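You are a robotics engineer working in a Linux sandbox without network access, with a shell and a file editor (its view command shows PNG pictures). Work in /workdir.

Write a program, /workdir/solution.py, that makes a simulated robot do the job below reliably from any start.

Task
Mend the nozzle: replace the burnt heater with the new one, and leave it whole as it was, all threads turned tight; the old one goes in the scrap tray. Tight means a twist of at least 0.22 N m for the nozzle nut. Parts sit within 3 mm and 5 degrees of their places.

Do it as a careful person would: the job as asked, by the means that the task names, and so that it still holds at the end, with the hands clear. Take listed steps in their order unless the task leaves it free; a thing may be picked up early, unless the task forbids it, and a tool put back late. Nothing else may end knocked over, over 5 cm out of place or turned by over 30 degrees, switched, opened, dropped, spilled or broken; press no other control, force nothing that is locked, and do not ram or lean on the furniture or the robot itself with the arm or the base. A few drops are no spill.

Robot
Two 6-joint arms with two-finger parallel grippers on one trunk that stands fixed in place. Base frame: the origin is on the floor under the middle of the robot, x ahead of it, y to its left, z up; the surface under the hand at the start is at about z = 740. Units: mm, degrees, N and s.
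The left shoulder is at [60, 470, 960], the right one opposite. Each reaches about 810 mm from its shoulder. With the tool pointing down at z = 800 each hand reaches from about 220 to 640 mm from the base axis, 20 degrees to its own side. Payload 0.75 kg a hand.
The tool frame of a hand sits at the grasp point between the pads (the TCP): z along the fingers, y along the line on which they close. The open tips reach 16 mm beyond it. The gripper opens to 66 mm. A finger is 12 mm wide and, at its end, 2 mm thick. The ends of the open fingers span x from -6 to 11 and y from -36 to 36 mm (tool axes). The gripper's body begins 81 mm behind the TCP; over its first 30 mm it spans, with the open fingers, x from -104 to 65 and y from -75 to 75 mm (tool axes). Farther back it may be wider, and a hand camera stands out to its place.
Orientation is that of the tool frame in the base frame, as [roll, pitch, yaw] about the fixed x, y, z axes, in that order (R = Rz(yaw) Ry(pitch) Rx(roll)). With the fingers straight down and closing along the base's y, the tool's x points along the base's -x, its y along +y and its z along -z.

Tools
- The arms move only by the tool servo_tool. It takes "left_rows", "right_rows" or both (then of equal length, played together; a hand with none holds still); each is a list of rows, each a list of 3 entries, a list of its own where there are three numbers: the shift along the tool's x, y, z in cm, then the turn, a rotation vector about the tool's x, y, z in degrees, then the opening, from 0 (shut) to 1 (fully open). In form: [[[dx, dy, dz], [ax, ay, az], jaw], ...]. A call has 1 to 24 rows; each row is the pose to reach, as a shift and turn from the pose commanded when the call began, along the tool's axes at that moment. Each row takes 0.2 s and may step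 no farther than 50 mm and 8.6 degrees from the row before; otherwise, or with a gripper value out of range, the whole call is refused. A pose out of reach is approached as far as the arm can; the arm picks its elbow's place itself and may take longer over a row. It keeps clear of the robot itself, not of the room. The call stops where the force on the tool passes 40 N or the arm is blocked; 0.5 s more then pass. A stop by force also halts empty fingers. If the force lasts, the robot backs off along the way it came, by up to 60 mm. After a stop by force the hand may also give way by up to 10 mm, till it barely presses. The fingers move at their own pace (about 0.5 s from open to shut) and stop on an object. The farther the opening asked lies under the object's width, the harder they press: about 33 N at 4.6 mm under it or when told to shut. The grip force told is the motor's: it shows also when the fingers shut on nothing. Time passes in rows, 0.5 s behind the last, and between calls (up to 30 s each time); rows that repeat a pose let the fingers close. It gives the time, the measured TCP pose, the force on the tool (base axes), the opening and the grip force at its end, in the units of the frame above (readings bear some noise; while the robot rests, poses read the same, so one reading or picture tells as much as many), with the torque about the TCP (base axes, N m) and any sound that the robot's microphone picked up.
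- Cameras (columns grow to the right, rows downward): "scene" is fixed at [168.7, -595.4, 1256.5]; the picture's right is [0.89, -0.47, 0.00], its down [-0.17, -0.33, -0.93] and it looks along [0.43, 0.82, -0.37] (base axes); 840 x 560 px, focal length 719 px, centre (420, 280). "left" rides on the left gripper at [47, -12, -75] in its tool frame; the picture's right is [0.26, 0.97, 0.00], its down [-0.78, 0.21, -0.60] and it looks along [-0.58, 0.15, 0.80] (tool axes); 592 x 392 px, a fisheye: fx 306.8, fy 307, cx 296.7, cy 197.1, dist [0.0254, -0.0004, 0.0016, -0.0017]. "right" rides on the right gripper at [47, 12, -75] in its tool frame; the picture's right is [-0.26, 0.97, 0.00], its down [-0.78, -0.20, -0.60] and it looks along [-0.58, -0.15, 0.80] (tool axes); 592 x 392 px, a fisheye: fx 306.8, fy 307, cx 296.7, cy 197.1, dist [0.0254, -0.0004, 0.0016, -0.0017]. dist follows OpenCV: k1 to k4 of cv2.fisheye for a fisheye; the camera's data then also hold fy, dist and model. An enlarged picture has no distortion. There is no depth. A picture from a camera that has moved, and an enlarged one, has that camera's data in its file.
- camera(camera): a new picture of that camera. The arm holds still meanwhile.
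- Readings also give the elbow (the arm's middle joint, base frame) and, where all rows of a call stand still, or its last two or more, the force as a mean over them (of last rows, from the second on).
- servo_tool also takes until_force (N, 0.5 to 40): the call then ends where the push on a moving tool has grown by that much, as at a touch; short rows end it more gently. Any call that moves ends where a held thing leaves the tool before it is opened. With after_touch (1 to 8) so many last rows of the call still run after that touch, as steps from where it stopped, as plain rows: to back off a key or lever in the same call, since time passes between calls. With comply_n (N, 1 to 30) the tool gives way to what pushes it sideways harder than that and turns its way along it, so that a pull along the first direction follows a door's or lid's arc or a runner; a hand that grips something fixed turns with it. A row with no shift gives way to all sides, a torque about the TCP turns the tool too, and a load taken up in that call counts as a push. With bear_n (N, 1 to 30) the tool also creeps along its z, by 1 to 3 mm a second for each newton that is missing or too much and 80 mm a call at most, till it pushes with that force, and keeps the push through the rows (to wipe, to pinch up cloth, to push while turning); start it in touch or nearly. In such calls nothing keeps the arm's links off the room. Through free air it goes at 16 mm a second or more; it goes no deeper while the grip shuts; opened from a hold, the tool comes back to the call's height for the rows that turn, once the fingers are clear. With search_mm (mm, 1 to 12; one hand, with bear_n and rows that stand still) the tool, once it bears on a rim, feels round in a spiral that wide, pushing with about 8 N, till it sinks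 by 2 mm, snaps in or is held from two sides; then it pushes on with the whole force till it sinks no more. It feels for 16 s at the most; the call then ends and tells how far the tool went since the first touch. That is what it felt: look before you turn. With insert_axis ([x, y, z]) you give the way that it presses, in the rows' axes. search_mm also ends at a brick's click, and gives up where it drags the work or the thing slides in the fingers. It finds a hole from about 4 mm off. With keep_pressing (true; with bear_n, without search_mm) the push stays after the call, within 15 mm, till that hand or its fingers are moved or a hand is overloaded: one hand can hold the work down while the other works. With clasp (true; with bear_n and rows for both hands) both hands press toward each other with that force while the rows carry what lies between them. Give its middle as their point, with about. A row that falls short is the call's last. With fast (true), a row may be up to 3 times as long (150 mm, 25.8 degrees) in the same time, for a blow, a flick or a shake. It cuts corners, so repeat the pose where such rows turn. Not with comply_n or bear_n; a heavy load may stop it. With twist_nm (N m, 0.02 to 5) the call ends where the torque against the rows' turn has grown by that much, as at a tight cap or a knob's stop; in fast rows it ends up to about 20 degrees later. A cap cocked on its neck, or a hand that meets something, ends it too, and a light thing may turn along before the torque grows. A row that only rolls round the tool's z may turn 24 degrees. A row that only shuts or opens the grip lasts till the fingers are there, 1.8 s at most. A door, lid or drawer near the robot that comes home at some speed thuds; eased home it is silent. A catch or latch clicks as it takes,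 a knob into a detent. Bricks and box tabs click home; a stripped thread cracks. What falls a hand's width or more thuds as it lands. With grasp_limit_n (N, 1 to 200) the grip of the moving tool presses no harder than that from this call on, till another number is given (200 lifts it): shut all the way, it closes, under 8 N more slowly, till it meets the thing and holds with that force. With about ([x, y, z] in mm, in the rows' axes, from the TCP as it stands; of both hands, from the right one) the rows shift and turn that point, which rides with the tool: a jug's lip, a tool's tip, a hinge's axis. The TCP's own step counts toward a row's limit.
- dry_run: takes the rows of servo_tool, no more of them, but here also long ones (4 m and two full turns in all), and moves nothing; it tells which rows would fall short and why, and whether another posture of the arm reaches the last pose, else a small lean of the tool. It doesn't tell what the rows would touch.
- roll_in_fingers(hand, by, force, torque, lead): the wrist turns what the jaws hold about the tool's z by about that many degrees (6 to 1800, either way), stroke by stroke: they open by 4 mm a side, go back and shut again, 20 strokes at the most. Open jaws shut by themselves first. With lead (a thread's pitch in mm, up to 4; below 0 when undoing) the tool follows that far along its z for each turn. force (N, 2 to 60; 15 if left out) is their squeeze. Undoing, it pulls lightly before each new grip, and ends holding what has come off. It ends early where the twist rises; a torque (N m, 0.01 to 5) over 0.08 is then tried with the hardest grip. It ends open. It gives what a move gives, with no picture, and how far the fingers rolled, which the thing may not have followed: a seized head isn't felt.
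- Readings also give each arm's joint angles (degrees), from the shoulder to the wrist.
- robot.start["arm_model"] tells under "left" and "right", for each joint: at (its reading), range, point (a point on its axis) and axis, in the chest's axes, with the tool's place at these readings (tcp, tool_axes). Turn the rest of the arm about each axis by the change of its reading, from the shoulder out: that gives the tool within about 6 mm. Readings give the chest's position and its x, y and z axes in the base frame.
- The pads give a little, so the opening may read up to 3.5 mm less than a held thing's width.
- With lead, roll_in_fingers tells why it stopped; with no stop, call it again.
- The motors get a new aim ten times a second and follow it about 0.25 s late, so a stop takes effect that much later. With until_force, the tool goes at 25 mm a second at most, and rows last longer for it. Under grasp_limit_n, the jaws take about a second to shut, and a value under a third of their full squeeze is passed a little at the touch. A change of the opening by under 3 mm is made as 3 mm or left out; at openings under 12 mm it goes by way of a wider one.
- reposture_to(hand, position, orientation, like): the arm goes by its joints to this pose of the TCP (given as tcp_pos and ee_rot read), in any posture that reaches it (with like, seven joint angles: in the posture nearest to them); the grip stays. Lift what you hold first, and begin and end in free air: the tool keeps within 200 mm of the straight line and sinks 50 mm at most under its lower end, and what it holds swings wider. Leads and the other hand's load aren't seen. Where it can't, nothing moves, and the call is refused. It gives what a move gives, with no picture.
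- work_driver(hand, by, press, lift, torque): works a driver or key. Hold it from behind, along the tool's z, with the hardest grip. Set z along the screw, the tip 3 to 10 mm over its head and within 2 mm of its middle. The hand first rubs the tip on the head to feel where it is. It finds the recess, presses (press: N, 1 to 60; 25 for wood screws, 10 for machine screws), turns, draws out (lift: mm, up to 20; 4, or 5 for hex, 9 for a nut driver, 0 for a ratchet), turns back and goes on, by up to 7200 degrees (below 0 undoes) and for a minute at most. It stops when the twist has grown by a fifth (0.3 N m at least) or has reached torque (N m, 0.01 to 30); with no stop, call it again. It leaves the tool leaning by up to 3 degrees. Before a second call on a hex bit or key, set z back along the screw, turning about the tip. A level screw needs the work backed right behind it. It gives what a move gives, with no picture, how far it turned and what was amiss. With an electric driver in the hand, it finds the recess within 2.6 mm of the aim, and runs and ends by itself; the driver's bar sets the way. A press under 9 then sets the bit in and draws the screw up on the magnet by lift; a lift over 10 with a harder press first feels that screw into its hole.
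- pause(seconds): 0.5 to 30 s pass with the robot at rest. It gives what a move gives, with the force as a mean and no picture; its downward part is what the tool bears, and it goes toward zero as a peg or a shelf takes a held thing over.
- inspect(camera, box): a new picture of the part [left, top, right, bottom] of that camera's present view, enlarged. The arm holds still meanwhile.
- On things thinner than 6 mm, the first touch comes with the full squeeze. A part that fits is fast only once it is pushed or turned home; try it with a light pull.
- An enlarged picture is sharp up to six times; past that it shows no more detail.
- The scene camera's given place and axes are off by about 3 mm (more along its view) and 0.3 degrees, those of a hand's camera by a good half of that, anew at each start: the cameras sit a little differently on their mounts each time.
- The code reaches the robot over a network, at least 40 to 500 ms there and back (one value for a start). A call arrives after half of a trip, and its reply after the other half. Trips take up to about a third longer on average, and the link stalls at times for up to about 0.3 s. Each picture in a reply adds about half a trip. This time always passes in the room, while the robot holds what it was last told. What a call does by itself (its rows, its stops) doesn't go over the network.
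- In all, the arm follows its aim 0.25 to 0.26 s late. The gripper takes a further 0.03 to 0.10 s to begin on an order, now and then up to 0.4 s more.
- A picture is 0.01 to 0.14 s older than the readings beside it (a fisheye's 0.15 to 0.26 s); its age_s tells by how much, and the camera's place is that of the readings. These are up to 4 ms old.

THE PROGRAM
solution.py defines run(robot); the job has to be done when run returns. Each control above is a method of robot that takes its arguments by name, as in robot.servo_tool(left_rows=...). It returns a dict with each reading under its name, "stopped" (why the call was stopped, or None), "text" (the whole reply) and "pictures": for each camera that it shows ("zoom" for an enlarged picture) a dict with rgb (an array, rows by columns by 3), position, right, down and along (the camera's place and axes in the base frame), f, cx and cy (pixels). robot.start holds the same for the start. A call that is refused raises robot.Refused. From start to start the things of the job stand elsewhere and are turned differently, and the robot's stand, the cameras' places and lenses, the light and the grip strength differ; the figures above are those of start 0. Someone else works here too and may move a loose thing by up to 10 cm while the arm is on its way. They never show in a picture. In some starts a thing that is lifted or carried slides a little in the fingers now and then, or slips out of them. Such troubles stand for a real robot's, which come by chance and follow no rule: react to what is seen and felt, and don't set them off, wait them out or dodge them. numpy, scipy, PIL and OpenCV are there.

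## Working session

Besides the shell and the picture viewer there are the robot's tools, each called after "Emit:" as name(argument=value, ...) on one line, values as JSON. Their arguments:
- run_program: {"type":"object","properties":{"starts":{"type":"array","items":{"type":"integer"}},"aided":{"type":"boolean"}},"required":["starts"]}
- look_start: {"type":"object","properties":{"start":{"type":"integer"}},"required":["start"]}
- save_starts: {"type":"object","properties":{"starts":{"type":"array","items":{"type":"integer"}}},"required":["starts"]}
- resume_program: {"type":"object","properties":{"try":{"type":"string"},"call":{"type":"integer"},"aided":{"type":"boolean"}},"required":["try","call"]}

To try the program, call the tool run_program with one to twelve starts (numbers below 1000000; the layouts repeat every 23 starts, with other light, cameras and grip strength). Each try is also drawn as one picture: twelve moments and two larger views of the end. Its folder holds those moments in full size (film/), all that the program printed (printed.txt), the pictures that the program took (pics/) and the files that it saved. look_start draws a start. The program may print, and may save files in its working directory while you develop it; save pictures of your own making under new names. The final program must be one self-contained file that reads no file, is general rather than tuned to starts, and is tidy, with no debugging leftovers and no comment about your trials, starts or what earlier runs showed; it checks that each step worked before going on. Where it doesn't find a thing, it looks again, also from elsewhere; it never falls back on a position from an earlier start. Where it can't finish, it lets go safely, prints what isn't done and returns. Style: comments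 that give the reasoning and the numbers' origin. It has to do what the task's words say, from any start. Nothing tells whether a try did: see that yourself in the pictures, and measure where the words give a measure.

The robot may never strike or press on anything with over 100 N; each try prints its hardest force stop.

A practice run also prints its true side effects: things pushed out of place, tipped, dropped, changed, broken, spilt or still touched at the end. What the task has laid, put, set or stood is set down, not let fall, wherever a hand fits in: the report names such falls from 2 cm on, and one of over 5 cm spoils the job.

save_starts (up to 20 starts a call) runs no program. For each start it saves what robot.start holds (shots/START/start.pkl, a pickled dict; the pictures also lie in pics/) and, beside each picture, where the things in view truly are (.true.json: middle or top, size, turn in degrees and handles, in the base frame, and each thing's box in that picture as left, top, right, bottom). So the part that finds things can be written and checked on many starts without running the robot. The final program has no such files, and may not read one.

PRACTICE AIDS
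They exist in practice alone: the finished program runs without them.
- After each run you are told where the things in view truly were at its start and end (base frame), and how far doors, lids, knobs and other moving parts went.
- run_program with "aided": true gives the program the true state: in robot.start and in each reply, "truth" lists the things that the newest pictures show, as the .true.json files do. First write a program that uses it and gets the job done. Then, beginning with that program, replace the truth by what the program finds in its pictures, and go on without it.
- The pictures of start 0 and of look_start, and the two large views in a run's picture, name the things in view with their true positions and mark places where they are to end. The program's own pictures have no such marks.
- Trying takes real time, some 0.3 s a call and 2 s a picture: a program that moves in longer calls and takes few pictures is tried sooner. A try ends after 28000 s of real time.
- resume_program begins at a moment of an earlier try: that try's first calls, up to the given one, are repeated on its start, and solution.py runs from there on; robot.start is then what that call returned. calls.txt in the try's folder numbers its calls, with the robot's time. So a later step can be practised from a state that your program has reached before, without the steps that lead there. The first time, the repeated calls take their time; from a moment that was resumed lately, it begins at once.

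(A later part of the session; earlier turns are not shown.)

Emit:
run_program(starts=[0,10], aided=true)

```text
start 0: the program ran to its end; ended at 233 s after 225 calls; force stops 0; side effects: none; picture: runs/011_start0/film.png
truly, at the start (base frame, mm): insulating ring middle [490.0, 200.0, 787.0], turned -90.0 degrees; new heater middle [617.0, 241.0, 771.0], turned 145.0 degrees; cover tube middle [490.0, 200.0, 825.0], turned -90.0 degrees; copper tip middle [490.0, 200.0, 877.0], turned -90.0 degrees; nozzle nut middle [490.0, 200.0, 872.0], turned -90.0 degrees; scrap top [560.0, -40.0, 744.0], turned -90.0 degrees; geared core middle [360.0, 580.0, 780.0], turned -81.0 degrees; scrap tray middle [560.0, -40.0, 757.0], turned -90.0 degrees; tip holder middle [570.0, 570.0, 751.0], turned -90.0 degrees
truly, at the end (base frame, mm): insulating ring middle [490.0, 200.0, 787.0], turned -90.0 degrees; new heater middle [617.0, 241.0, 771.0], turned 145.0 degrees; cover tube middle [490.0, 200.0, 825.0], turned -90.0 degrees; copper tip middle [490.0, 200.0, 877.0], turned -90.0 degrees; nozzle nut middle [490.0, 200.0, 872.0], turned -101.0 degrees; scrap top [560.0, -40.0, 744.0], turned -90.0 degrees; leaflet middle [772.0, 193.0, 873.0], turned -92.0 degrees; scrap tray middle [560.0, -40.0, 757.0], turned -90.0 degrees; tip holder middle [570.0, 570.0, 751.0], turned -90.0 degrees; geared core middle [360.0, 580.0, 780.0], turned -81.0 degrees

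start 10: the program ran to its end; ended at 264 s after 227 calls; force stops 1, the hardest at 43 N; side effects: none; picture: runs/011_start10/film.png
truly, at the start (base frame, mm): insulating ring middle [540.0, 150.0, 787.0], turned -90.0 degrees; new heater middle [447.0, 72.0, 771.0], turned -127.0 degrees; cover tube middle [540.0, 150.0, 825.0], turned -90.0 degrees; copper tip middle [540.0, 150.0, 877.0], turned -90.0 degrees; nozzle nut middle [540.0, 150.0, 872.0], turned -90.0 degrees; scrap top [610.0, -90.0, 744.0], turned -90.0 degrees; geared core middle [410.0, 530.0, 780.0], turned -81.0 degrees; scrap tray middle [610.0, -90.0, 757.0], turned -90.0 degrees
truly, at the end (base frame, mm): insulating ring middle [540.0, 150.0, 787.0], turned -90.0 degrees; new heater middle [447.0, 72.0, 771.0], turned -127.0 degrees; cover tube middle [540.0, 151.0, 825.0], turned -143.0 degrees; copper tip middle [540.0, 150.0, 877.0], turned -90.0 degrees; nozzle nut middle [540.0, 150.0, 871.0], turned -110.0 degrees; scrap top [610.0, -90.0, 744.0], turned -90.0 degrees; scrap tray middle [610.0, -90.0, 757.0], turned -90.0 degrees; leaflet middle [853.0, 66.0, 873.0], turned -76.0 degrees; tip holder middle [620.0, 520.0, 751.0], turned -90.0 degrees; geared core middle [410.0, 530.0, 780.0], turned -81.0 degrees
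```

```bash
cd /workdir && grep -E "NOTE|STOP|TEXT" runs/011_start0/log.txt | cut -c1-170
```

```text
[36s #18] NOTE grip twist 0.06 0.05 q 149.88 cmd 150.00 op 33.00 32.50 [  1.81  -0.04 139.6 ] [1.4, -1.1, 5.3]
[38s #20] NOTE loosen twist 0.18 0.17 q 149.24 cmd 148.50 op 33.00 32.70 [  1.81  -0.04 139.6 ] [1.5, -0.9, 5.1]
[40s #22] NOTE loosen twist 0.17 0.18 q 148.14 cmd 147.00 op 33.00 32.60 [  1.81   0.06 139.6 ] [1.9, -3.1, 4.8]
[42s #24] NOTE loosen twist 0.17 0.17 q 145.92 cmd 145.50 op 33.00 33.60 [  1.81   0.06 139.6 ] [1.9, 0.3, 3.6]
[44s #26] NOTE loosen twist 0.11 0.12 q 144.41 cmd 144.00 op 33.00 33.10 [  1.81   0.16 139.6 ] [2.0, -0.3, 5.1]
[45s #28] NOTE loosen twist 0.09 0.09 q 143.00 cmd 142.50 op 33.00 33.40 [  1.81   0.16 139.6 ] [1.3, -1.9, 4.0]
[47s #30] NOTE loosen twist 0.12 0.12 q 141.23 cmd 141.00 op 33.00 33.30 [  1.91   0.16 139.6 ] [-3.1, 2.2, 3.9]
[49s #32] NOTE loosen twist 0.07 0.09 q 139.66 cmd 139.50 op 33.00 32.60 [  1.91   0.16 139.6 ] [-2.8, 1.6, 3.7]
[51s #34] NOTE loosen twist 0.13 0.13 q 138.52 cmd 138.00 op 33.00 33.10 [  1.9    0.25 139.5 ] [2.5, -1.8, 5.8]
[52s #36] NOTE loosen twist 0.08 0.08 q 136.96 cmd 136.50 op 33.00 33.30 [  1.9    0.35 139.5 ] [0.8, -1.0, 5.4]
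[54s #38] NOTE loosen twist 0.07 0.04 q 135.24 cmd 135.00 op 33.00 32.30 [  1.8    0.35 139.7 ] [-1.7, 1.7, 0.2]
[56s #40] NOTE loosen twist 0.03 0.06 q 133.59 cmd 133.50 op 33.00 32.70 [  1.9    0.45 139.6 ] [2.8, -1.7, 5.2]
[58s #42] NOTE loosen twist 0.02 0.04 q 132.28 cmd 132.00 op 33.00 33.10 [  1.9    0.45 139.6 ] [1.0, -0.3, 4.3]
[60s #44] NOTE loosen twist 0.06 0.03 q 130.67 cmd 130.50 op 33.00 33.20 [  1.9    0.45 139.6 ] [0.9, -0.7, 3.3]
[62s #46] NOTE loosen twist 0.05 0.04 q 129.17 cmd 129.00 op 33.00 33.70 [  1.9    0.55 139.6 ] [1.3, -1.3, 3.4]
[62s #47] NOTE [('nozzle nut', [490.0, 200.0, 872.0], -69.0)]
[65s #49] NOTE [('nozzle nut', [490.0, 200.0, 873.0], -150.0)]
[70s #53] NOTE light twist -0.03 -0.02 q -149.80 cmd -150.00 op 33.70 9.10 [  0.52  -0.63 140.1 ] [1.5, -2.7, 3.5]
[72s #55] NOTE run twist -0.06 -0.09 q -100.27 cmd -100.00 op 33.70 9.30 [ -0.18  -0.73 139.9 ] [-4.6, 1.1, 0.4]
[74s #57] NOTE run twist -0.04 -0.06 q -50.58 cmd -50.00 op 33.70 9.10 [ -0.58  -0.23 139.6 ] [-5.2, 3.1, 1.9]
[76s #59] NOTE run twist -0.02 -0.03 q -0.17 cmd 0.00 op 33.30 8.90 [  0.41  -0.04 139.6 ] [-5.1, 2.2, -0.3]
[78s #61] NOTE run twist -0.03 -0.02 q 49.86 cmd 50.00 op 33.30 8.20 [  0.51   0.06 139.3 ] [0.4, -0.4, 4.0]
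[78s #62] NOTE [('nozzle nut', [490.0, 200.0, 872.0], 16.0)]
[85s #66] NOTE light twist -0.02 -0.04 q -149.93 cmd -150.00 op 33.30 6.00 [  0.72  -0.63 138.7 ] [-1.9, 1.5, 1.8]
[88s #68] NOTE run twist -0.08 -0.02 q -100.12 cmd -100.00 op 33.30 5.90 [  0.22  -0.73 138.5 ] [0.3, -1.1, 5.0]
[90s #70] NOTE run twist -0.14 -0.07 q -50.41 cmd -50.00 op 33.30 5.70 [ -0.18  -0.33 138.3 ] [-5.8, 1.4, 1.0]
[92s #72] NOTE run twist -0.07 -0.06 q -0.40 cmd 0.00 op 33.70 8.00 [  0.21   0.06 138.3 ] [-2.4, 0.8, 0.1]
[94s #74] NOTE run twist -0.17 -0.08 q 49.16 cmd 50.00 op 33.30 6.70 [  0.22  -0.23 138.2 ] [-1.3, -0.7, 3.0]
[94s #75] NOTE [('nozzle nut', [490.0, 200.0, 872.0], -92.0)]
[101s #79] NOTE light twist -0.01 0.01 q -150.06 cmd -150.00 op 33.70 9.80 [  1.02  -1.13 138.  ] [0.1, -1.2, 1.6]
[103s #81] NOTE run twist -0.17 -0.13 q -100.83 cmd -100.00 op 32.70 9.60 [ -0.76  -2.71 137.6 ] [2.3, -3.5, 5.7]
[106s #83] NOTE run twist -0.22 -0.16 q -51.00 cmd -50.00 op 30.40 10.10 [ -8.13  -2.57 136.1 ] [-12.1, 3.9, 7.5]
[108s #85] NOTE run twist -0.14 -0.14 q -0.30 cmd 0.00 op 32.00 12.30 [ -3.69   2.86 135.4 ] [-9.8, 4.4, 3.3]
[111s #87] NOTE run twist -0.14 -0.15 q 49.38 cmd 50.00 op 32.70 11.30 [ -0.21   3.44 135.  ] [-4.8, 4.1, 0.6]
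[111s #88] NOTE [('nozzle nut', [490.0, 200.0, 872.0], -97.0)]
[116s #92] NOTE grip twist -0.07 -0.03 q -59.95 cmd -60.00 op 33.30 33.50 [  1.01   0.36 135.7 ] [-0.8, 0.5, -0.8]
[118s #94] NOTE tighten twist -0.38 -0.34 q -59.38 cmd -58.00 op 33.30 32.80 [  0.91   0.46 135.7 ] [-2.5, 1.5, 0.3]
[120s #96] NOTE tighten twist -0.34 -0.31 q -57.19 cmd -56.00 op 33.30 32.70 [  0.91   0.36 135.8 ] [-3.6, 0.4, -0.6]
[122s #98] NOTE tighten twist -0.30 -0.32 q -55.33 cmd -54.00 op 33.30 33.00 [  1.01   0.36 135.7 ] [-0.9, -0.7, 0.2]
[124s #100] NOTE tighten twist -0.32 -0.27 q -53.07 cmd -52.00 op 33.30 32.90 [  0.91   0.36 135.8 ] [-3.3, 0.7, 0.2]
[125s #102] NOTE tighten twist -0.26 -0.19 q -50.96 cmd -50.00 op 33.00 32.70 [  1.11   0.36 135.7 ] [1.9, -1.1, 3.2]
[127s #104] NOTE tighten twist -0.14 -0.17 q -48.67 cmd -48.00 op 33.00 32.90 [  1.01   0.26 135.8 ] [-2.4, 1.4, -0.1]
[129s #106] NOTE tighten twist -0.16 -0.08 q -46.63 cmd -46.00 op 32.70 33.10 [  1.41   0.36 135.7 ] [1.0, -1.6, 2.9]
[131s #108] NOTE tighten twist -0.05 -0.05 q -44.44 cmd -44.00 op 32.70 33.50 [  1.31   0.26 135.8 ] [-2.7, 1.9, -0.3]
[131s #109] NOTE [('nozzle nut', [490.0, 200.0, 872.0], -98.0)]
[133s #111] NOTE tighten twist -0.25 -0.21 q -42.74 cmd -42.00 op 32.30 33.00 [  1.21   0.26 135.8 ] [-2.7, 1.1, 0.2]
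[134s #113] NOTE tighten twist -0.30 -0.30 q -41.40 cmd -40.00 op 32.30 33.00 [  1.51   0.36 135.7 ] [2.7, -1.9, 3.0]
[136s #115] NOTE tighten twist -0.43 -0.42 q -39.93 cmd -38.00 op 32.30 32.60 [  1.31   0.26 135.7 ] [-3.2, 1.2, 0.0]
[138s #117] NOTE tighten twist -0.56 -0.50 q -38.08 cmd -36.00 op 32.30 32.50 [  1.21   0.16 135.7 ] [0.4, -1.3, 4.4]
[140s #119] NOTE tighten twist -0.60 -0.58 q -36.48 cmd -34.00 op 32.30 33.50 [  1.11   0.16 135.7 ] [-0.3, -2.2, 4.6]
[142s #121] NOTE tighten twist -0.65 -0.61 q -34.74 cmd -32.00 op 32.30 33.10 [  0.81   0.06 135.7 ] [-0.4, -1.1, 4.8]
[143s #123] NOTE tighten twist -0.60 -0.53 q -32.44 cmd -30.00 op 32.70 33.00 [  0.21  -0.03 135.7 ] [-0.5, 0.0, 5.8]
[145s #125] NOTE tighten twist -0.58 -0.53 q -30.56 cmd -28.00 op 32.70 33.10 [ -0.18  -0.03 135.7 ] [-4.6, 1.6, 2.8]
[145s #126] NOTE [('nozzle nut', [490.0, 200.0, 872.0], -101.0)]
[147s #128] NOTE tighten twist -0.52 -0.50 q -27.91 cmd -26.00 op 33.00 32.60 [ -0.78   0.17 135.5 ] [-5.5, 1.1, 2.6]
[149s #130] NOTE tighten twist -0.49 -0.45 q -26.00 cmd -24.00 op 33.00 33.10 [ -1.18   0.17 135.7 ] [-6.9, 4.4, -0.1]
[150s #132] NOTE tighten twist -0.57 -0.45 q -23.68 cmd -22.00 op 33.00 32.90 [ -1.48   0.37 135.6 ] [-5.3, -0.6, 9.1]
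[152s #134] NOTE tighten twist -0.31 -0.22 q -20.99 cmd -20.00 op 32.70 33.20 [ -2.38   0.67 135.5 ] [-8.6, 3.1, 6.4]
[154s #136] NOTE tighten twist -0.34 -0.26 q -19.01 cmd -18.00 op 32.30 32.70 [ -3.08   0.78 135.4 ] [-9.1, 4.5, 4.5]
[156s #138] NOTE tighten twist -0.30 -0.32 q -17.08 cmd -16.00 op 32.30 32.50 [ -3.48   1.08 135.4 ] [-11.4, 5.0, 2.7]
[158s #140] NOTE tighten twist -0.37 -0.35 q -15.35 cmd -14.00 op 32.30 32.60 [ -3.48   1.67 135.3 ] [-6.0, 2.2, 9.6]
[159s #142] NOTE tighten twist -0.45 -0.42 q -13.79 cmd -12.00 op 32.00 32.90 [ -3.68   1.87 135.3 ] [-10.0, 3.8, 8.7]
[159s #143] NOTE [('nozzle nut', [490.0, 200.0, 872.0], -102.0)]
[161s #145] NOTE tighten twist -0.56 -0.14 q -10.71 cmd -10.00 op 32.30 32.60 [ -3.68   2.07 135.3 ] [-7.3, 3.1, 5.5]
[163s #147] NOTE tighten twist -0.17 -0.14 q -9.01 cmd -8.00 op 32.30 33.50 [ -3.28   1.97 135.3 ] [-7.3, 2.5, 5.5]
[165s #149] NOTE tighten twist -0.13 -0.16 q -6.66 cmd -6.00 op 32.30 32.60 [ -2.78   1.77 135.4 ] [-4.9, 1.9, 8.0]
[167s #151] NOTE tighten twist -0.25 -0.25 q -5.28 cmd -4.00 op 32.30 33.20 [ -2.68   1.67 135.5 ] [-7.4, 2.4, 0.1]
[168s #153] NOTE tighten twist -0.34 -0.32 q -3.49 cmd -2.00 op 32.30 32.80 [ -1.88   1.27 135.4 ] [-5.4, 1.8, 2.4]
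[170s #155] NOTE tighten twist -0.44 -0.40 q -1.72 cmd 0.00 op 32.30 32.80 [ -1.49   1.07 135.4 ] [-4.1, 1.6, 3.1]
[172s #157] NOTE tighten twist -0.47 -0.50 q 0.11 cmd 2.00 op 32.30 32.60 [ -1.19   1.26 135.5 ] [-4.6, 0.9, 2.6]
[174s #159] NOTE tighten twist -0.50 -0.48 q 2.31 cmd 4.00 op 32.70 33.10 [ -1.19   1.26 135.4 ] [-6.4, 1.3, 0.9]
[174s #160] NOTE [('nozzle nut', [490.0, 200.0, 872.0], -103.0)]
[176s #162] NOTE tighten twist -0.47 -0.48 q 4.02 cmd 6.00 op 32.70 33.20 [ -1.09   1.36 135.4 ] [-5.2, 1.5, 3.9]
[178s #164] NOTE tighten twist -0.50 -0.44 q 6.22 cmd 8.00 op 33.00 33.20 [ -1.09   1.46 135.4 ] [-5.5, 1.4, 2.6]
[179s #166] NOTE tighten twist -0.51 -0.48 q 8.01 cmd 10.00 op 33.00 33.00 [ -1.19   1.76 135.3 ] [-6.9, 2.5, 2.9]
[181s #168] NOTE tighten twist -0.24 -0.20 q 11.16 cmd 12.00 op 32.70 32.90 [ -1.6    2.45 135.3 ] [-8.9, 4.9, 0.4]
[183s #170] NOTE tighten twist -0.31 -0.29 q 12.95 cmd 14.00 op 32.30 33.40 [ -1.8    2.85 135.3 ] [-10.8, 5.6, 1.6]
[185s #172] NOTE tighten twist -0.32 -0.31 q 14.65 cmd 16.00 op 32.30 33.00 [ -2.2    3.35 135.2 ] [-9.8, 6.1, 2.2]
[186s #174] NOTE tighten twist -0.41 -0.34 q 16.49 cmd 18.00 op 32.00 32.40 [ -2.     3.75 135.1 ] [-6.5, 4.0, 7.9]
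[188s #176] NOTE tighten twist -0.52 -0.44 q 18.19 cmd 20.00 op 32.00 32.50 [ -2.2    4.04 135.1 ] [-9.4, 6.0, 6.8]
[188s #177] NOTE [('nozzle nut', [490.0, 200.0, 871.0], -104.0)]
[193s #181] NOTE grip twist -0.01 -0.02 q 59.70 cmd 60.00 op 32.30 32.80 [  0.3    2.15 135.2 ] [-4.9, 4.4, -0.3]
[195s #183] NOTE loosen twist 0.12 0.11 q 59.25 cmd 58.50 op 32.30 33.10 [  0.3    2.25 135.2 ] [-4.6, 4.1, -1.3]
[197s #185] NOTE loosen twist 0.19 0.17 q 57.89 cmd 57.00 op 32.30 32.30 [  0.3    2.25 135.3 ] [-4.9, 3.4, -0.4]
[198s #187] NOTE loosen twist 0.27 0.26 q 56.41 cmd 55.50 op 32.30 32.40 [  0.4    1.75 135.2 ] [-3.5, 2.7, 0.1]
[200s #189] NOTE loosen twist 0.29 0.24 q 54.77 cmd 54.00 op 32.30 32.20 [  0.4    1.35 135.1 ] [0.4, 1.0, 1.6]
[202s #191] NOTE loosen twist 0.33 0.33 q 53.84 cmd 52.50 op 32.30 32.50 [  0.21   1.16 135.2 ] [1.0, 0.4, 3.8]
[204s #193] NOTE loosen twist 0.36 0.35 q 52.29 cmd 51.00 op 32.30 32.40 [  0.21   1.06 135.2 ] [-0.6, 0.1, 2.3]
[206s #195] NOTE loosen twist 0.46 0.44 q 51.28 cmd 49.50 op 32.30 33.00 [  0.31   0.96 135.2 ] [-0.7, 0.1, 2.7]
[207s #197] NOTE loosen twist 0.48 0.49 q 50.03 cmd 48.00 op 32.30 32.40 [  0.21   1.06 135.1 ] [0.0, 0.7, 2.2]
[209s #199] NOTE loosen twist 0.57 0.53 q 48.82 cmd 46.50 op 32.30 33.10 [  0.21   1.06 135.1 ] [-1.4, 1.0, 2.3]
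[211s #201] NOTE loosen twist 0.54 0.51 q 47.14 cmd 45.00 op 32.30 32.80 [  0.21   1.26 135.1 ] [-1.9, 1.4, 3.5]
[213s #203] NOTE loosen twist 0.56 0.50 q 45.82 cmd 43.50 op 32.70 33.40 [  0.2    1.55 135.1 ] [-1.8, 2.3, 5.1]
[214s #205] NOTE loosen twist 0.49 0.43 q 43.86 cmd 42.00 op 32.70 32.80 [  0.     2.05 135.1 ] [-1.8, 1.5, 3.1]
[216s #207] NOTE loosen twist 0.52 0.45 q 42.49 cmd 40.50 op 32.70 33.10 [ -0.     2.35 135.  ] [-2.2, 2.3, 6.1]
[218s #209] NOTE loosen twist 0.45 0.40 q 40.86 cmd 39.00 op 32.70 33.20 [ -0.11   3.04 135.1 ] [-5.6, 3.8, 2.8]
[220s #211] NOTE loosen twist 0.38 0.13 q 38.23 cmd 37.50 op 32.30 33.40 [ -0.51   3.34 135.1 ] [-5.0, 2.6, 4.0]
[222s #213] NOTE loosen twist 0.26 0.18 q 37.22 cmd 36.00 op 32.30 33.10 [ -0.61   3.64 135.  ] [-5.2, 4.4, 4.8]
[223s #215] NOTE loosen twist 0.24 0.28 q 35.70 cmd 34.50 op 32.30 32.40 [ -0.91   4.04 135.  ] [-5.3, 5.2, 4.8]
[225s #217] NOTE loosen twist 0.34 0.31 q 34.53 cmd 33.00 op 32.00 31.30 [ -1.21   4.24 135.  ] [-6.8, 5.6, 5.9]
[227s #219] NOTE loosen twist 0.39 0.23 q 32.61 cmd 31.50 op 32.00 31.40 [ -1.41   4.44 135.  ] [-9.9, 6.9, 2.9]
[229s #221] NOTE loosen twist 0.30 0.30 q 31.34 cmd 30.00 op 31.70 31.20 [ -1.71   4.64 135.1 ] [-9.1, 7.3, 2.5]
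[229s #222] NOTE [('nozzle nut', [490.0, 200.0, 871.0], -101.0)]
```

```bash
cd /workdir && cut -c1-200 runs/011_start10/log.txt | awk 'NR<75 || /STOP|TEXT|nut/'
```

```text
[0s #1] fit f001 find_nozzle<survey nozzle 0.71 [544.41 147.07 739.9 ] axis [ 0. -0.]
[0s #1] fit f002 find_standing<survey scrap tray 0.53 [615.11 -95.07 739.73] axis [-0.03 -0.01]
[0s #1] fit f003 find_standing<survey new heater 0.69 [451.74  65.26 739.95] axis [-0. -0.]
[8s #2]   follow rest 15 - at [ 287.8 -279.2 1054. ] miss [ 2.77  0.33 -4.  ] q [ 0.2   1.14 -0.37 -0.2   0.13  0.01] lag [ 0.07 -0.61  0.13 -0.33 -0.17 -0.09]
[12s #3]   follow view_nozzle 14 - at [481.8 189.2 955.5] miss [ 0.47 -0.33 -0.5 ] q [-0.09  0.17 -0.19  0.15  0.12 -0.56] lag [ 0.06  0.62  0.31  0.2  -0.18 -0.31]
[12s #4] fit f004 sight<calibrate nozzle 0.71 [538.97 160.22 737.27] axis [-0.38 -2.46]
[12s #4]   corrected by [7.84 0.24 1.68] [-2.26 -1.06  0.35] error [7.84 0.24 1.68] [-2.26 -1.06  0.35]
[12s #5] fit f005 sight<calibrate nozzle 0.72 [544.6  146.98 740.06] axis [ 0.13 -0.08]
[12s #5]   corrected by [-0.78  0.01 -0.24] [ 0.   -0.15 -0.04] error [7.05 0.24 1.44] [-2.25 -1.21  0.3 ]
[19s #6]   follow at_nut 12 - at [545.19 145.38 926.04] miss [-1.59  0.96 -1.04] q [ 0.15 -0.24  0.63 -0.16 -0.1   0.41] lag [-0.04  0.38  0.19  0.02 -0.3   0.05]
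[19s #7] fit f006 sight<calibrate nozzle 0.68 [545.48 148.41 740.78] axis [-0.32 -0.06]
[19s #7]   corrected by [ 0.58 -1.01 -0.78] [-0.22  0.23 -0.61] error [ 7.63 -0.76  0.66] [-2.48 -0.97 -0.3 ]
[23s #8]   follow at_nut 6 - at [543.42 146.13 887.66] miss [ 0.3   1.31 -2.66] q [ 0.1   0.4  -0.25  0.08  0.03 -0.23] lag [ 0.22  0.78 -0.15  0.09  0.03  0.02]
[24s #9]   follow at_nut 1 - at [544.63 146.24 880.66] miss [-0.64  0.57  4.34] q [ 0.09 -1.08  1.24 -0.11 -0.69 -0.07] lag [ 0.31 -0.3   1.09 -0.02 -0.69 -0.02]
[26s #10]   follow at_nut 1 - at [544.03 147.64 882.06] miss [ 0.63 -0.27  2.94] q [-0.09 -0.68  0.75  0.19 -0.7   0.04] lag [ 0.21 -2.81  1.7  -0.02 -0.99  0.09]
[27s #11]   follow at_nut 1 - at [545.03 146.84 885.96] miss [-0.64 -0.15 -0.96] q [-0.08 -0.43  1.02  0.18 -0.71 -0.15] lag [-0.11 -2.98  1.97  0.27 -1.31 -0.1 ]
[27s #12] fit f007 sight<calibrate nozzle 0.71 [544.66 147.22 740.23] axis [ 0.06 -0.01]
[27s #12]   corrected by [-0.26 -0.31 -0.23] [ 0.02 -0.05  0.17] error [ 7.37 -1.07  0.43] [-2.46 -1.03 -0.13]
[32s #13]   follow at_nut 2 - at [545.95 146.34 883.33] miss [-1.69 -0.23 -3.33] q [-0.01 -0.04  0.71 -0.05 -0.25  0.21] lag [-0.12 -0.39  1.66  0.22 -0.85  0.08]
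[33s #14]   follow at_nut 3 - at [545.25 146.73 881.63] miss [-0.88 -0.18 -1.63] q [ 0.03  0.    0.31 -0.14 -0.08 -0.14] lag [-0.08 -0.41  1.26  0.12 -0.38 -0.01]
[35s #15]   follow at_nut 2 - at [546.15 145.93 885.83] miss [-2.07 -0.01 -5.83] q [ 0.01 -0.14  1.39 -0.04 -0.81 -0.19] lag [ 0.17 -2.69  2.34 -0.01 -1.41 -0.06]
[36s #16]   follow at_nut 3 - at [545.45 146.53 882.23] miss [-1.16 -0.12 -2.23] q [ 0.    0.04  0.35 -0.04 -0.05 -0.17] lag [ 0.16 -0.35  1.3  -0.01 -0.65 -0.04]
[42s #20] NOTE grip twist -0.02 0.00 q 150.11 cmd 150.00 op 33.20 33.20 [ -0.07  -1.05 138.73] [1.9, -2.9, 3.8]
[44s #22] NOTE loosen twist 0.21 0.17 q 149.62 cmd 148.50 op 33.20 32.90 [  0.03  -1.15 138.73] [-3.4, 2.3, -0.1]
[46s #24] NOTE loosen twist 0.19 0.13 q 147.92 cmd 147.00 op 33.20 32.90 [  0.03  -1.15 138.83] [-5.1, 3.1, -0.2]
[48s #26] NOTE loosen twist 0.18 0.10 q 146.23 cmd 145.50 op 33.20 32.90 [  0.03  -1.15 138.73] [0.5, -1.6, 2.2]
[50s #28] NOTE loosen twist 0.16 0.07 q 144.72 cmd 144.00 op 33.20 33.50 [ -0.07  -1.25 138.83] [-0.7, 0.2, 0.9]
[52s #30] NOTE loosen twist 0.12 0.15 q 143.10 cmd 142.50 op 33.20 33.40 [ -0.07  -1.25 138.83] [1.0, -2.2, 3.2]
[54s #32] NOTE loosen twist 0.13 0.09 q 141.77 cmd 141.00 op 33.20 33.60 [ -0.07  -1.25 138.83] [0.5, -1.9, 2.6]
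[56s #34] NOTE loosen twist 0.08 0.09 q 140.04 cmd 139.50 op 33.20 32.90 [  0.03  -1.25 138.73] [6.9, -4.7, 7.5]
[58s #36] NOTE loosen twist 0.12 0.11 q 138.67 cmd 138.00 op 33.20 33.20 [  0.03  -1.35 138.73] [0.5, -1.9, 3.5]
[60s #38] NOTE loosen twist 0.13 0.10 q 137.03 cmd 136.50 op 33.20 32.80 [ -0.08  -1.35 138.73] [3.2, -2.9, 3.8]
[62s #40] NOTE loosen twist 0.07 0.06 q 135.60 cmd 135.00 op 33.20 33.30 [ -0.08  -1.35 138.73] [1.0, -1.9, 2.5]
[64s #42] NOTE loosen twist 0.08 0.07 q 133.99 cmd 133.50 op 33.20 33.30 [ -0.08  -1.55 138.83] [-5.5, 2.6, 0.0]
[66s #44] NOTE loosen twist 0.06 0.10 q 132.39 cmd 132.00 op 33.20 32.90 [ -0.08  -1.45 138.83] [-0.6, 0.0, 1.9]
[68s #46] NOTE loosen twist 0.04 0.05 q 130.69 cmd 130.50 op 33.20 33.70 [ -0.08  -1.55 138.83] [-5.4, 3.4, 0.0]
[70s #48] NOTE loosen twist 0.03 0.06 q 129.25 cmd 129.00 op 33.20 32.80 [ -0.08  -1.55 138.83] [-0.6, -0.6, 0.3]
[70s #49] NOTE [('nozzle nut', [540.0, 150.0, 872.0], -69.0)]
[74s #51] NOTE [('nozzle nut', [540.0, 150.0, 873.0], -149.0)]
[79s #55] NOTE light twist 0.06 0.06 q -149.91 cmd -150.00 op 33.40 9.00 [  0.54   0.77 134.83] [5.9, -4.2, 4.1]
[82s #57] NOTE run twist -0.05 -0.05 q -100.52 cmd -100.00 op 32.80 7.30 [  2.36   1.99 136.83] [-2.4, 2.7, 1.6]
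[84s #59] NOTE run twist -0.05 -0.07 q -50.52 cmd -50.00 op 32.80 6.70 [  2.44  -0.43 136.83] [3.8, -3.2, -0.2]
[87s #61] NOTE run twist -0.02 -0.07 q -0.37 cmd -0.00 op 32.80 6.10 [  1.43  -1.14 136.93] [2.5, -2.5, -0.1]
[89s #63] NOTE run twist -0.07 -0.01 q 49.75 cmd 50.00 op 32.80 6.30 [  1.04   0.17 135.93] [5.8, -4.0, 0.8]
[89s #64] NOTE [('nozzle nut', [540.0, 150.0, 872.0], 23.0)]
[97s #68] NOTE light twist -0.04 0.02 q -149.93 cmd -150.00 op 37.00 9.90 [ -0.66   1.17 133.63] [1.4, -1.8, -0.3]
[99s #70] NOTE run twist -0.05 -0.08 q -100.10 cmd -100.00 op 37.00 9.60 [  1.86   2.8  134.23] [6.3, -3.2, 1.0]
[102s #72] NOTE run twist -0.05 -0.07 q -50.35 cmd -50.00 op 33.00 8.60 [  0.73  -1.14 135.63] [3.9, -3.5, 1.7]
[104s #74] NOTE run twist -0.09 -0.09 q -0.44 cmd -0.00 op 32.80 8.30 [  0.43  -0.74 135.73] [4.7, -4.2, -0.2]
[107s #76] NOTE run twist -0.08 -0.08 q 49.39 cmd 50.00 op 33.00 6.70 [  0.75   1.88 134.93] [4.0, -2.2, 5.0]
[107s #77] NOTE [('nozzle nut', [540.0, 150.0, 872.0], -91.0)]
[115s #81] NOTE light twist 0.12 0.05 q -149.74 cmd -150.00 op 37.40 9.70 [  0.36   2.69 133.33] [-0.4, 0.9, -0.4]
[117s #83] NOTE run twist -0.06 -0.03 q -100.30 cmd -100.00 op 35.40 10.00 [  2.47   3.81 134.63] [-0.8, 1.1, 0.6]
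[120s #85] NOTE run twist 0.04 0.00 q -49.87 cmd -50.00 op 33.00 10.10 [  2.34  -0.63 136.73] [7.4, -5.2, -0.6]
[123s #87] NOTE run twist -0.09 -0.02 q -0.19 cmd -0.00 op 33.00 10.10 [ -1.57   0.76 135.63] [-5.3, 3.5, 2.6]
[125s #89] NOTE run twist -0.18 -0.17 q 49.35 cmd 50.00 op 32.80 9.80 [  0.85   2.29 134.73] [1.3, -1.5, 3.1]
[125s #90] NOTE [('nozzle nut', [540.0, 150.0, 872.0], -95.0)]
[131s #94] NOTE grip twist -0.05 -0.07 q -60.21 cmd -60.00 op 33.20 32.80 [  1.33  -0.94 135.33] [3.3, -2.8, -0.7]
[133s #96] NOTE tighten twist -0.34 -0.35 q -59.51 cmd -58.00 op 33.20 33.40 [  1.33  -0.94 135.33] [6.1, -4.0, 1.8]
[135s #98] NOTE tighten twist -0.29 -0.25 q -57.42 cmd -56.00 op 33.20 33.00 [  1.33  -0.94 135.13] [9.3, -7.6, 5.2]
[137s #100] NOTE tighten twist -0.26 -0.24 q -54.99 cmd -54.00 op 33.20 33.10 [  0.83  -1.14 135.13] [5.2, -4.9, 0.8]
[139s #102] NOTE tighten twist -0.23 -0.23 q -52.81 cmd -52.00 op 33.00 32.20 [  0.83  -1.04 134.93] [8.6, -8.1, 6.8]
[141s #104] NOTE tighten twist -0.00 -0.05 q -50.16 cmd -50.00 op 32.80 31.50 [  0.43  -1.14 135.03] [1.5, -2.7, -0.1]
[143s #106] NOTE tighten twist -0.12 -0.10 q -48.48 cmd -48.00 op 32.60 30.60 [  0.03  -1.25 134.93] [2.7, -3.7, 3.5]
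[145s #108] NOTE tighten twist -0.13 -0.16 q -46.49 cmd -46.00 op 32.30 30.00 [  0.03  -1.25 135.03] [-4.1, 0.4, 0.1]
[147s #110] NOTE tighten twist -0.23 -0.22 q -44.69 cmd -44.00 op 32.30 29.90 [ -0.07  -1.25 134.93] [2.7, -3.1, -0.5]
[147s #111] NOTE [('nozzle nut', [540.0, 150.0, 872.0], -96.0)]
[149s #113] NOTE tighten twist -0.28 -0.29 q -43.07 cmd -42.00 op 32.30 30.20 [ -0.18  -1.25 134.93] [2.5, -4.7, 2.2]
[151s #115] NOTE tighten twist -0.36 -0.37 q -41.15 cmd -40.00 op 32.30 30.30 [ -0.18  -1.35 134.93] [-3.0, 1.9, -0.1]
[153s #117] NOTE tighten twist -0.44 -0.40 q -39.49 cmd -38.00 op 32.30 30.10 [ -0.28  -1.35 134.93] [2.3, -3.1, 2.0]
[155s #119] NOTE tighten twist -0.52 -0.41 q -37.67 cmd -36.00 op 32.30 30.10 [ -0.38  -1.35 134.93] [2.1, -3.6, 3.4]
[157s #121] NOTE tighten twist -0.42 -0.38 q -35.54 cmd -34.00 op 32.60 30.40 [ -0.88  -1.25 134.93] [2.6, -2.6, 3.8]
[159s #123] NOTE tighten twist -0.36 -0.34 q -33.34 cmd -32.00 op 32.60 30.90 [ -1.38  -1.05 134.93] [-5.3, 1.3, -0.3]
[161s #125] NOTE tighten twist -0.36 -0.28 q -31.65 cmd -30.00 op 32.80 31.40 [ -1.58  -0.95 134.73] [5.1, -4.9, 6.5]
[163s #128] NOTE [('nozzle nut', [540.0, 150.0, 871.0], -100.0)]
[179s #145] NOTE [('nozzle nut', [540.0, 150.0, 872.0], -101.0)]
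[196s #162] NOTE [('nozzle nut', [540.0, 150.0, 871.0], -107.0)]
[213s #179] NOTE [('nozzle nut', [540.0, 150.0, 871.0], -111.0)]
[256s #220] STOPPED clock: 256.0
[259s #224] NOTE [('nozzle nut', [540.0, 150.0, 871.0], -110.0)]
```

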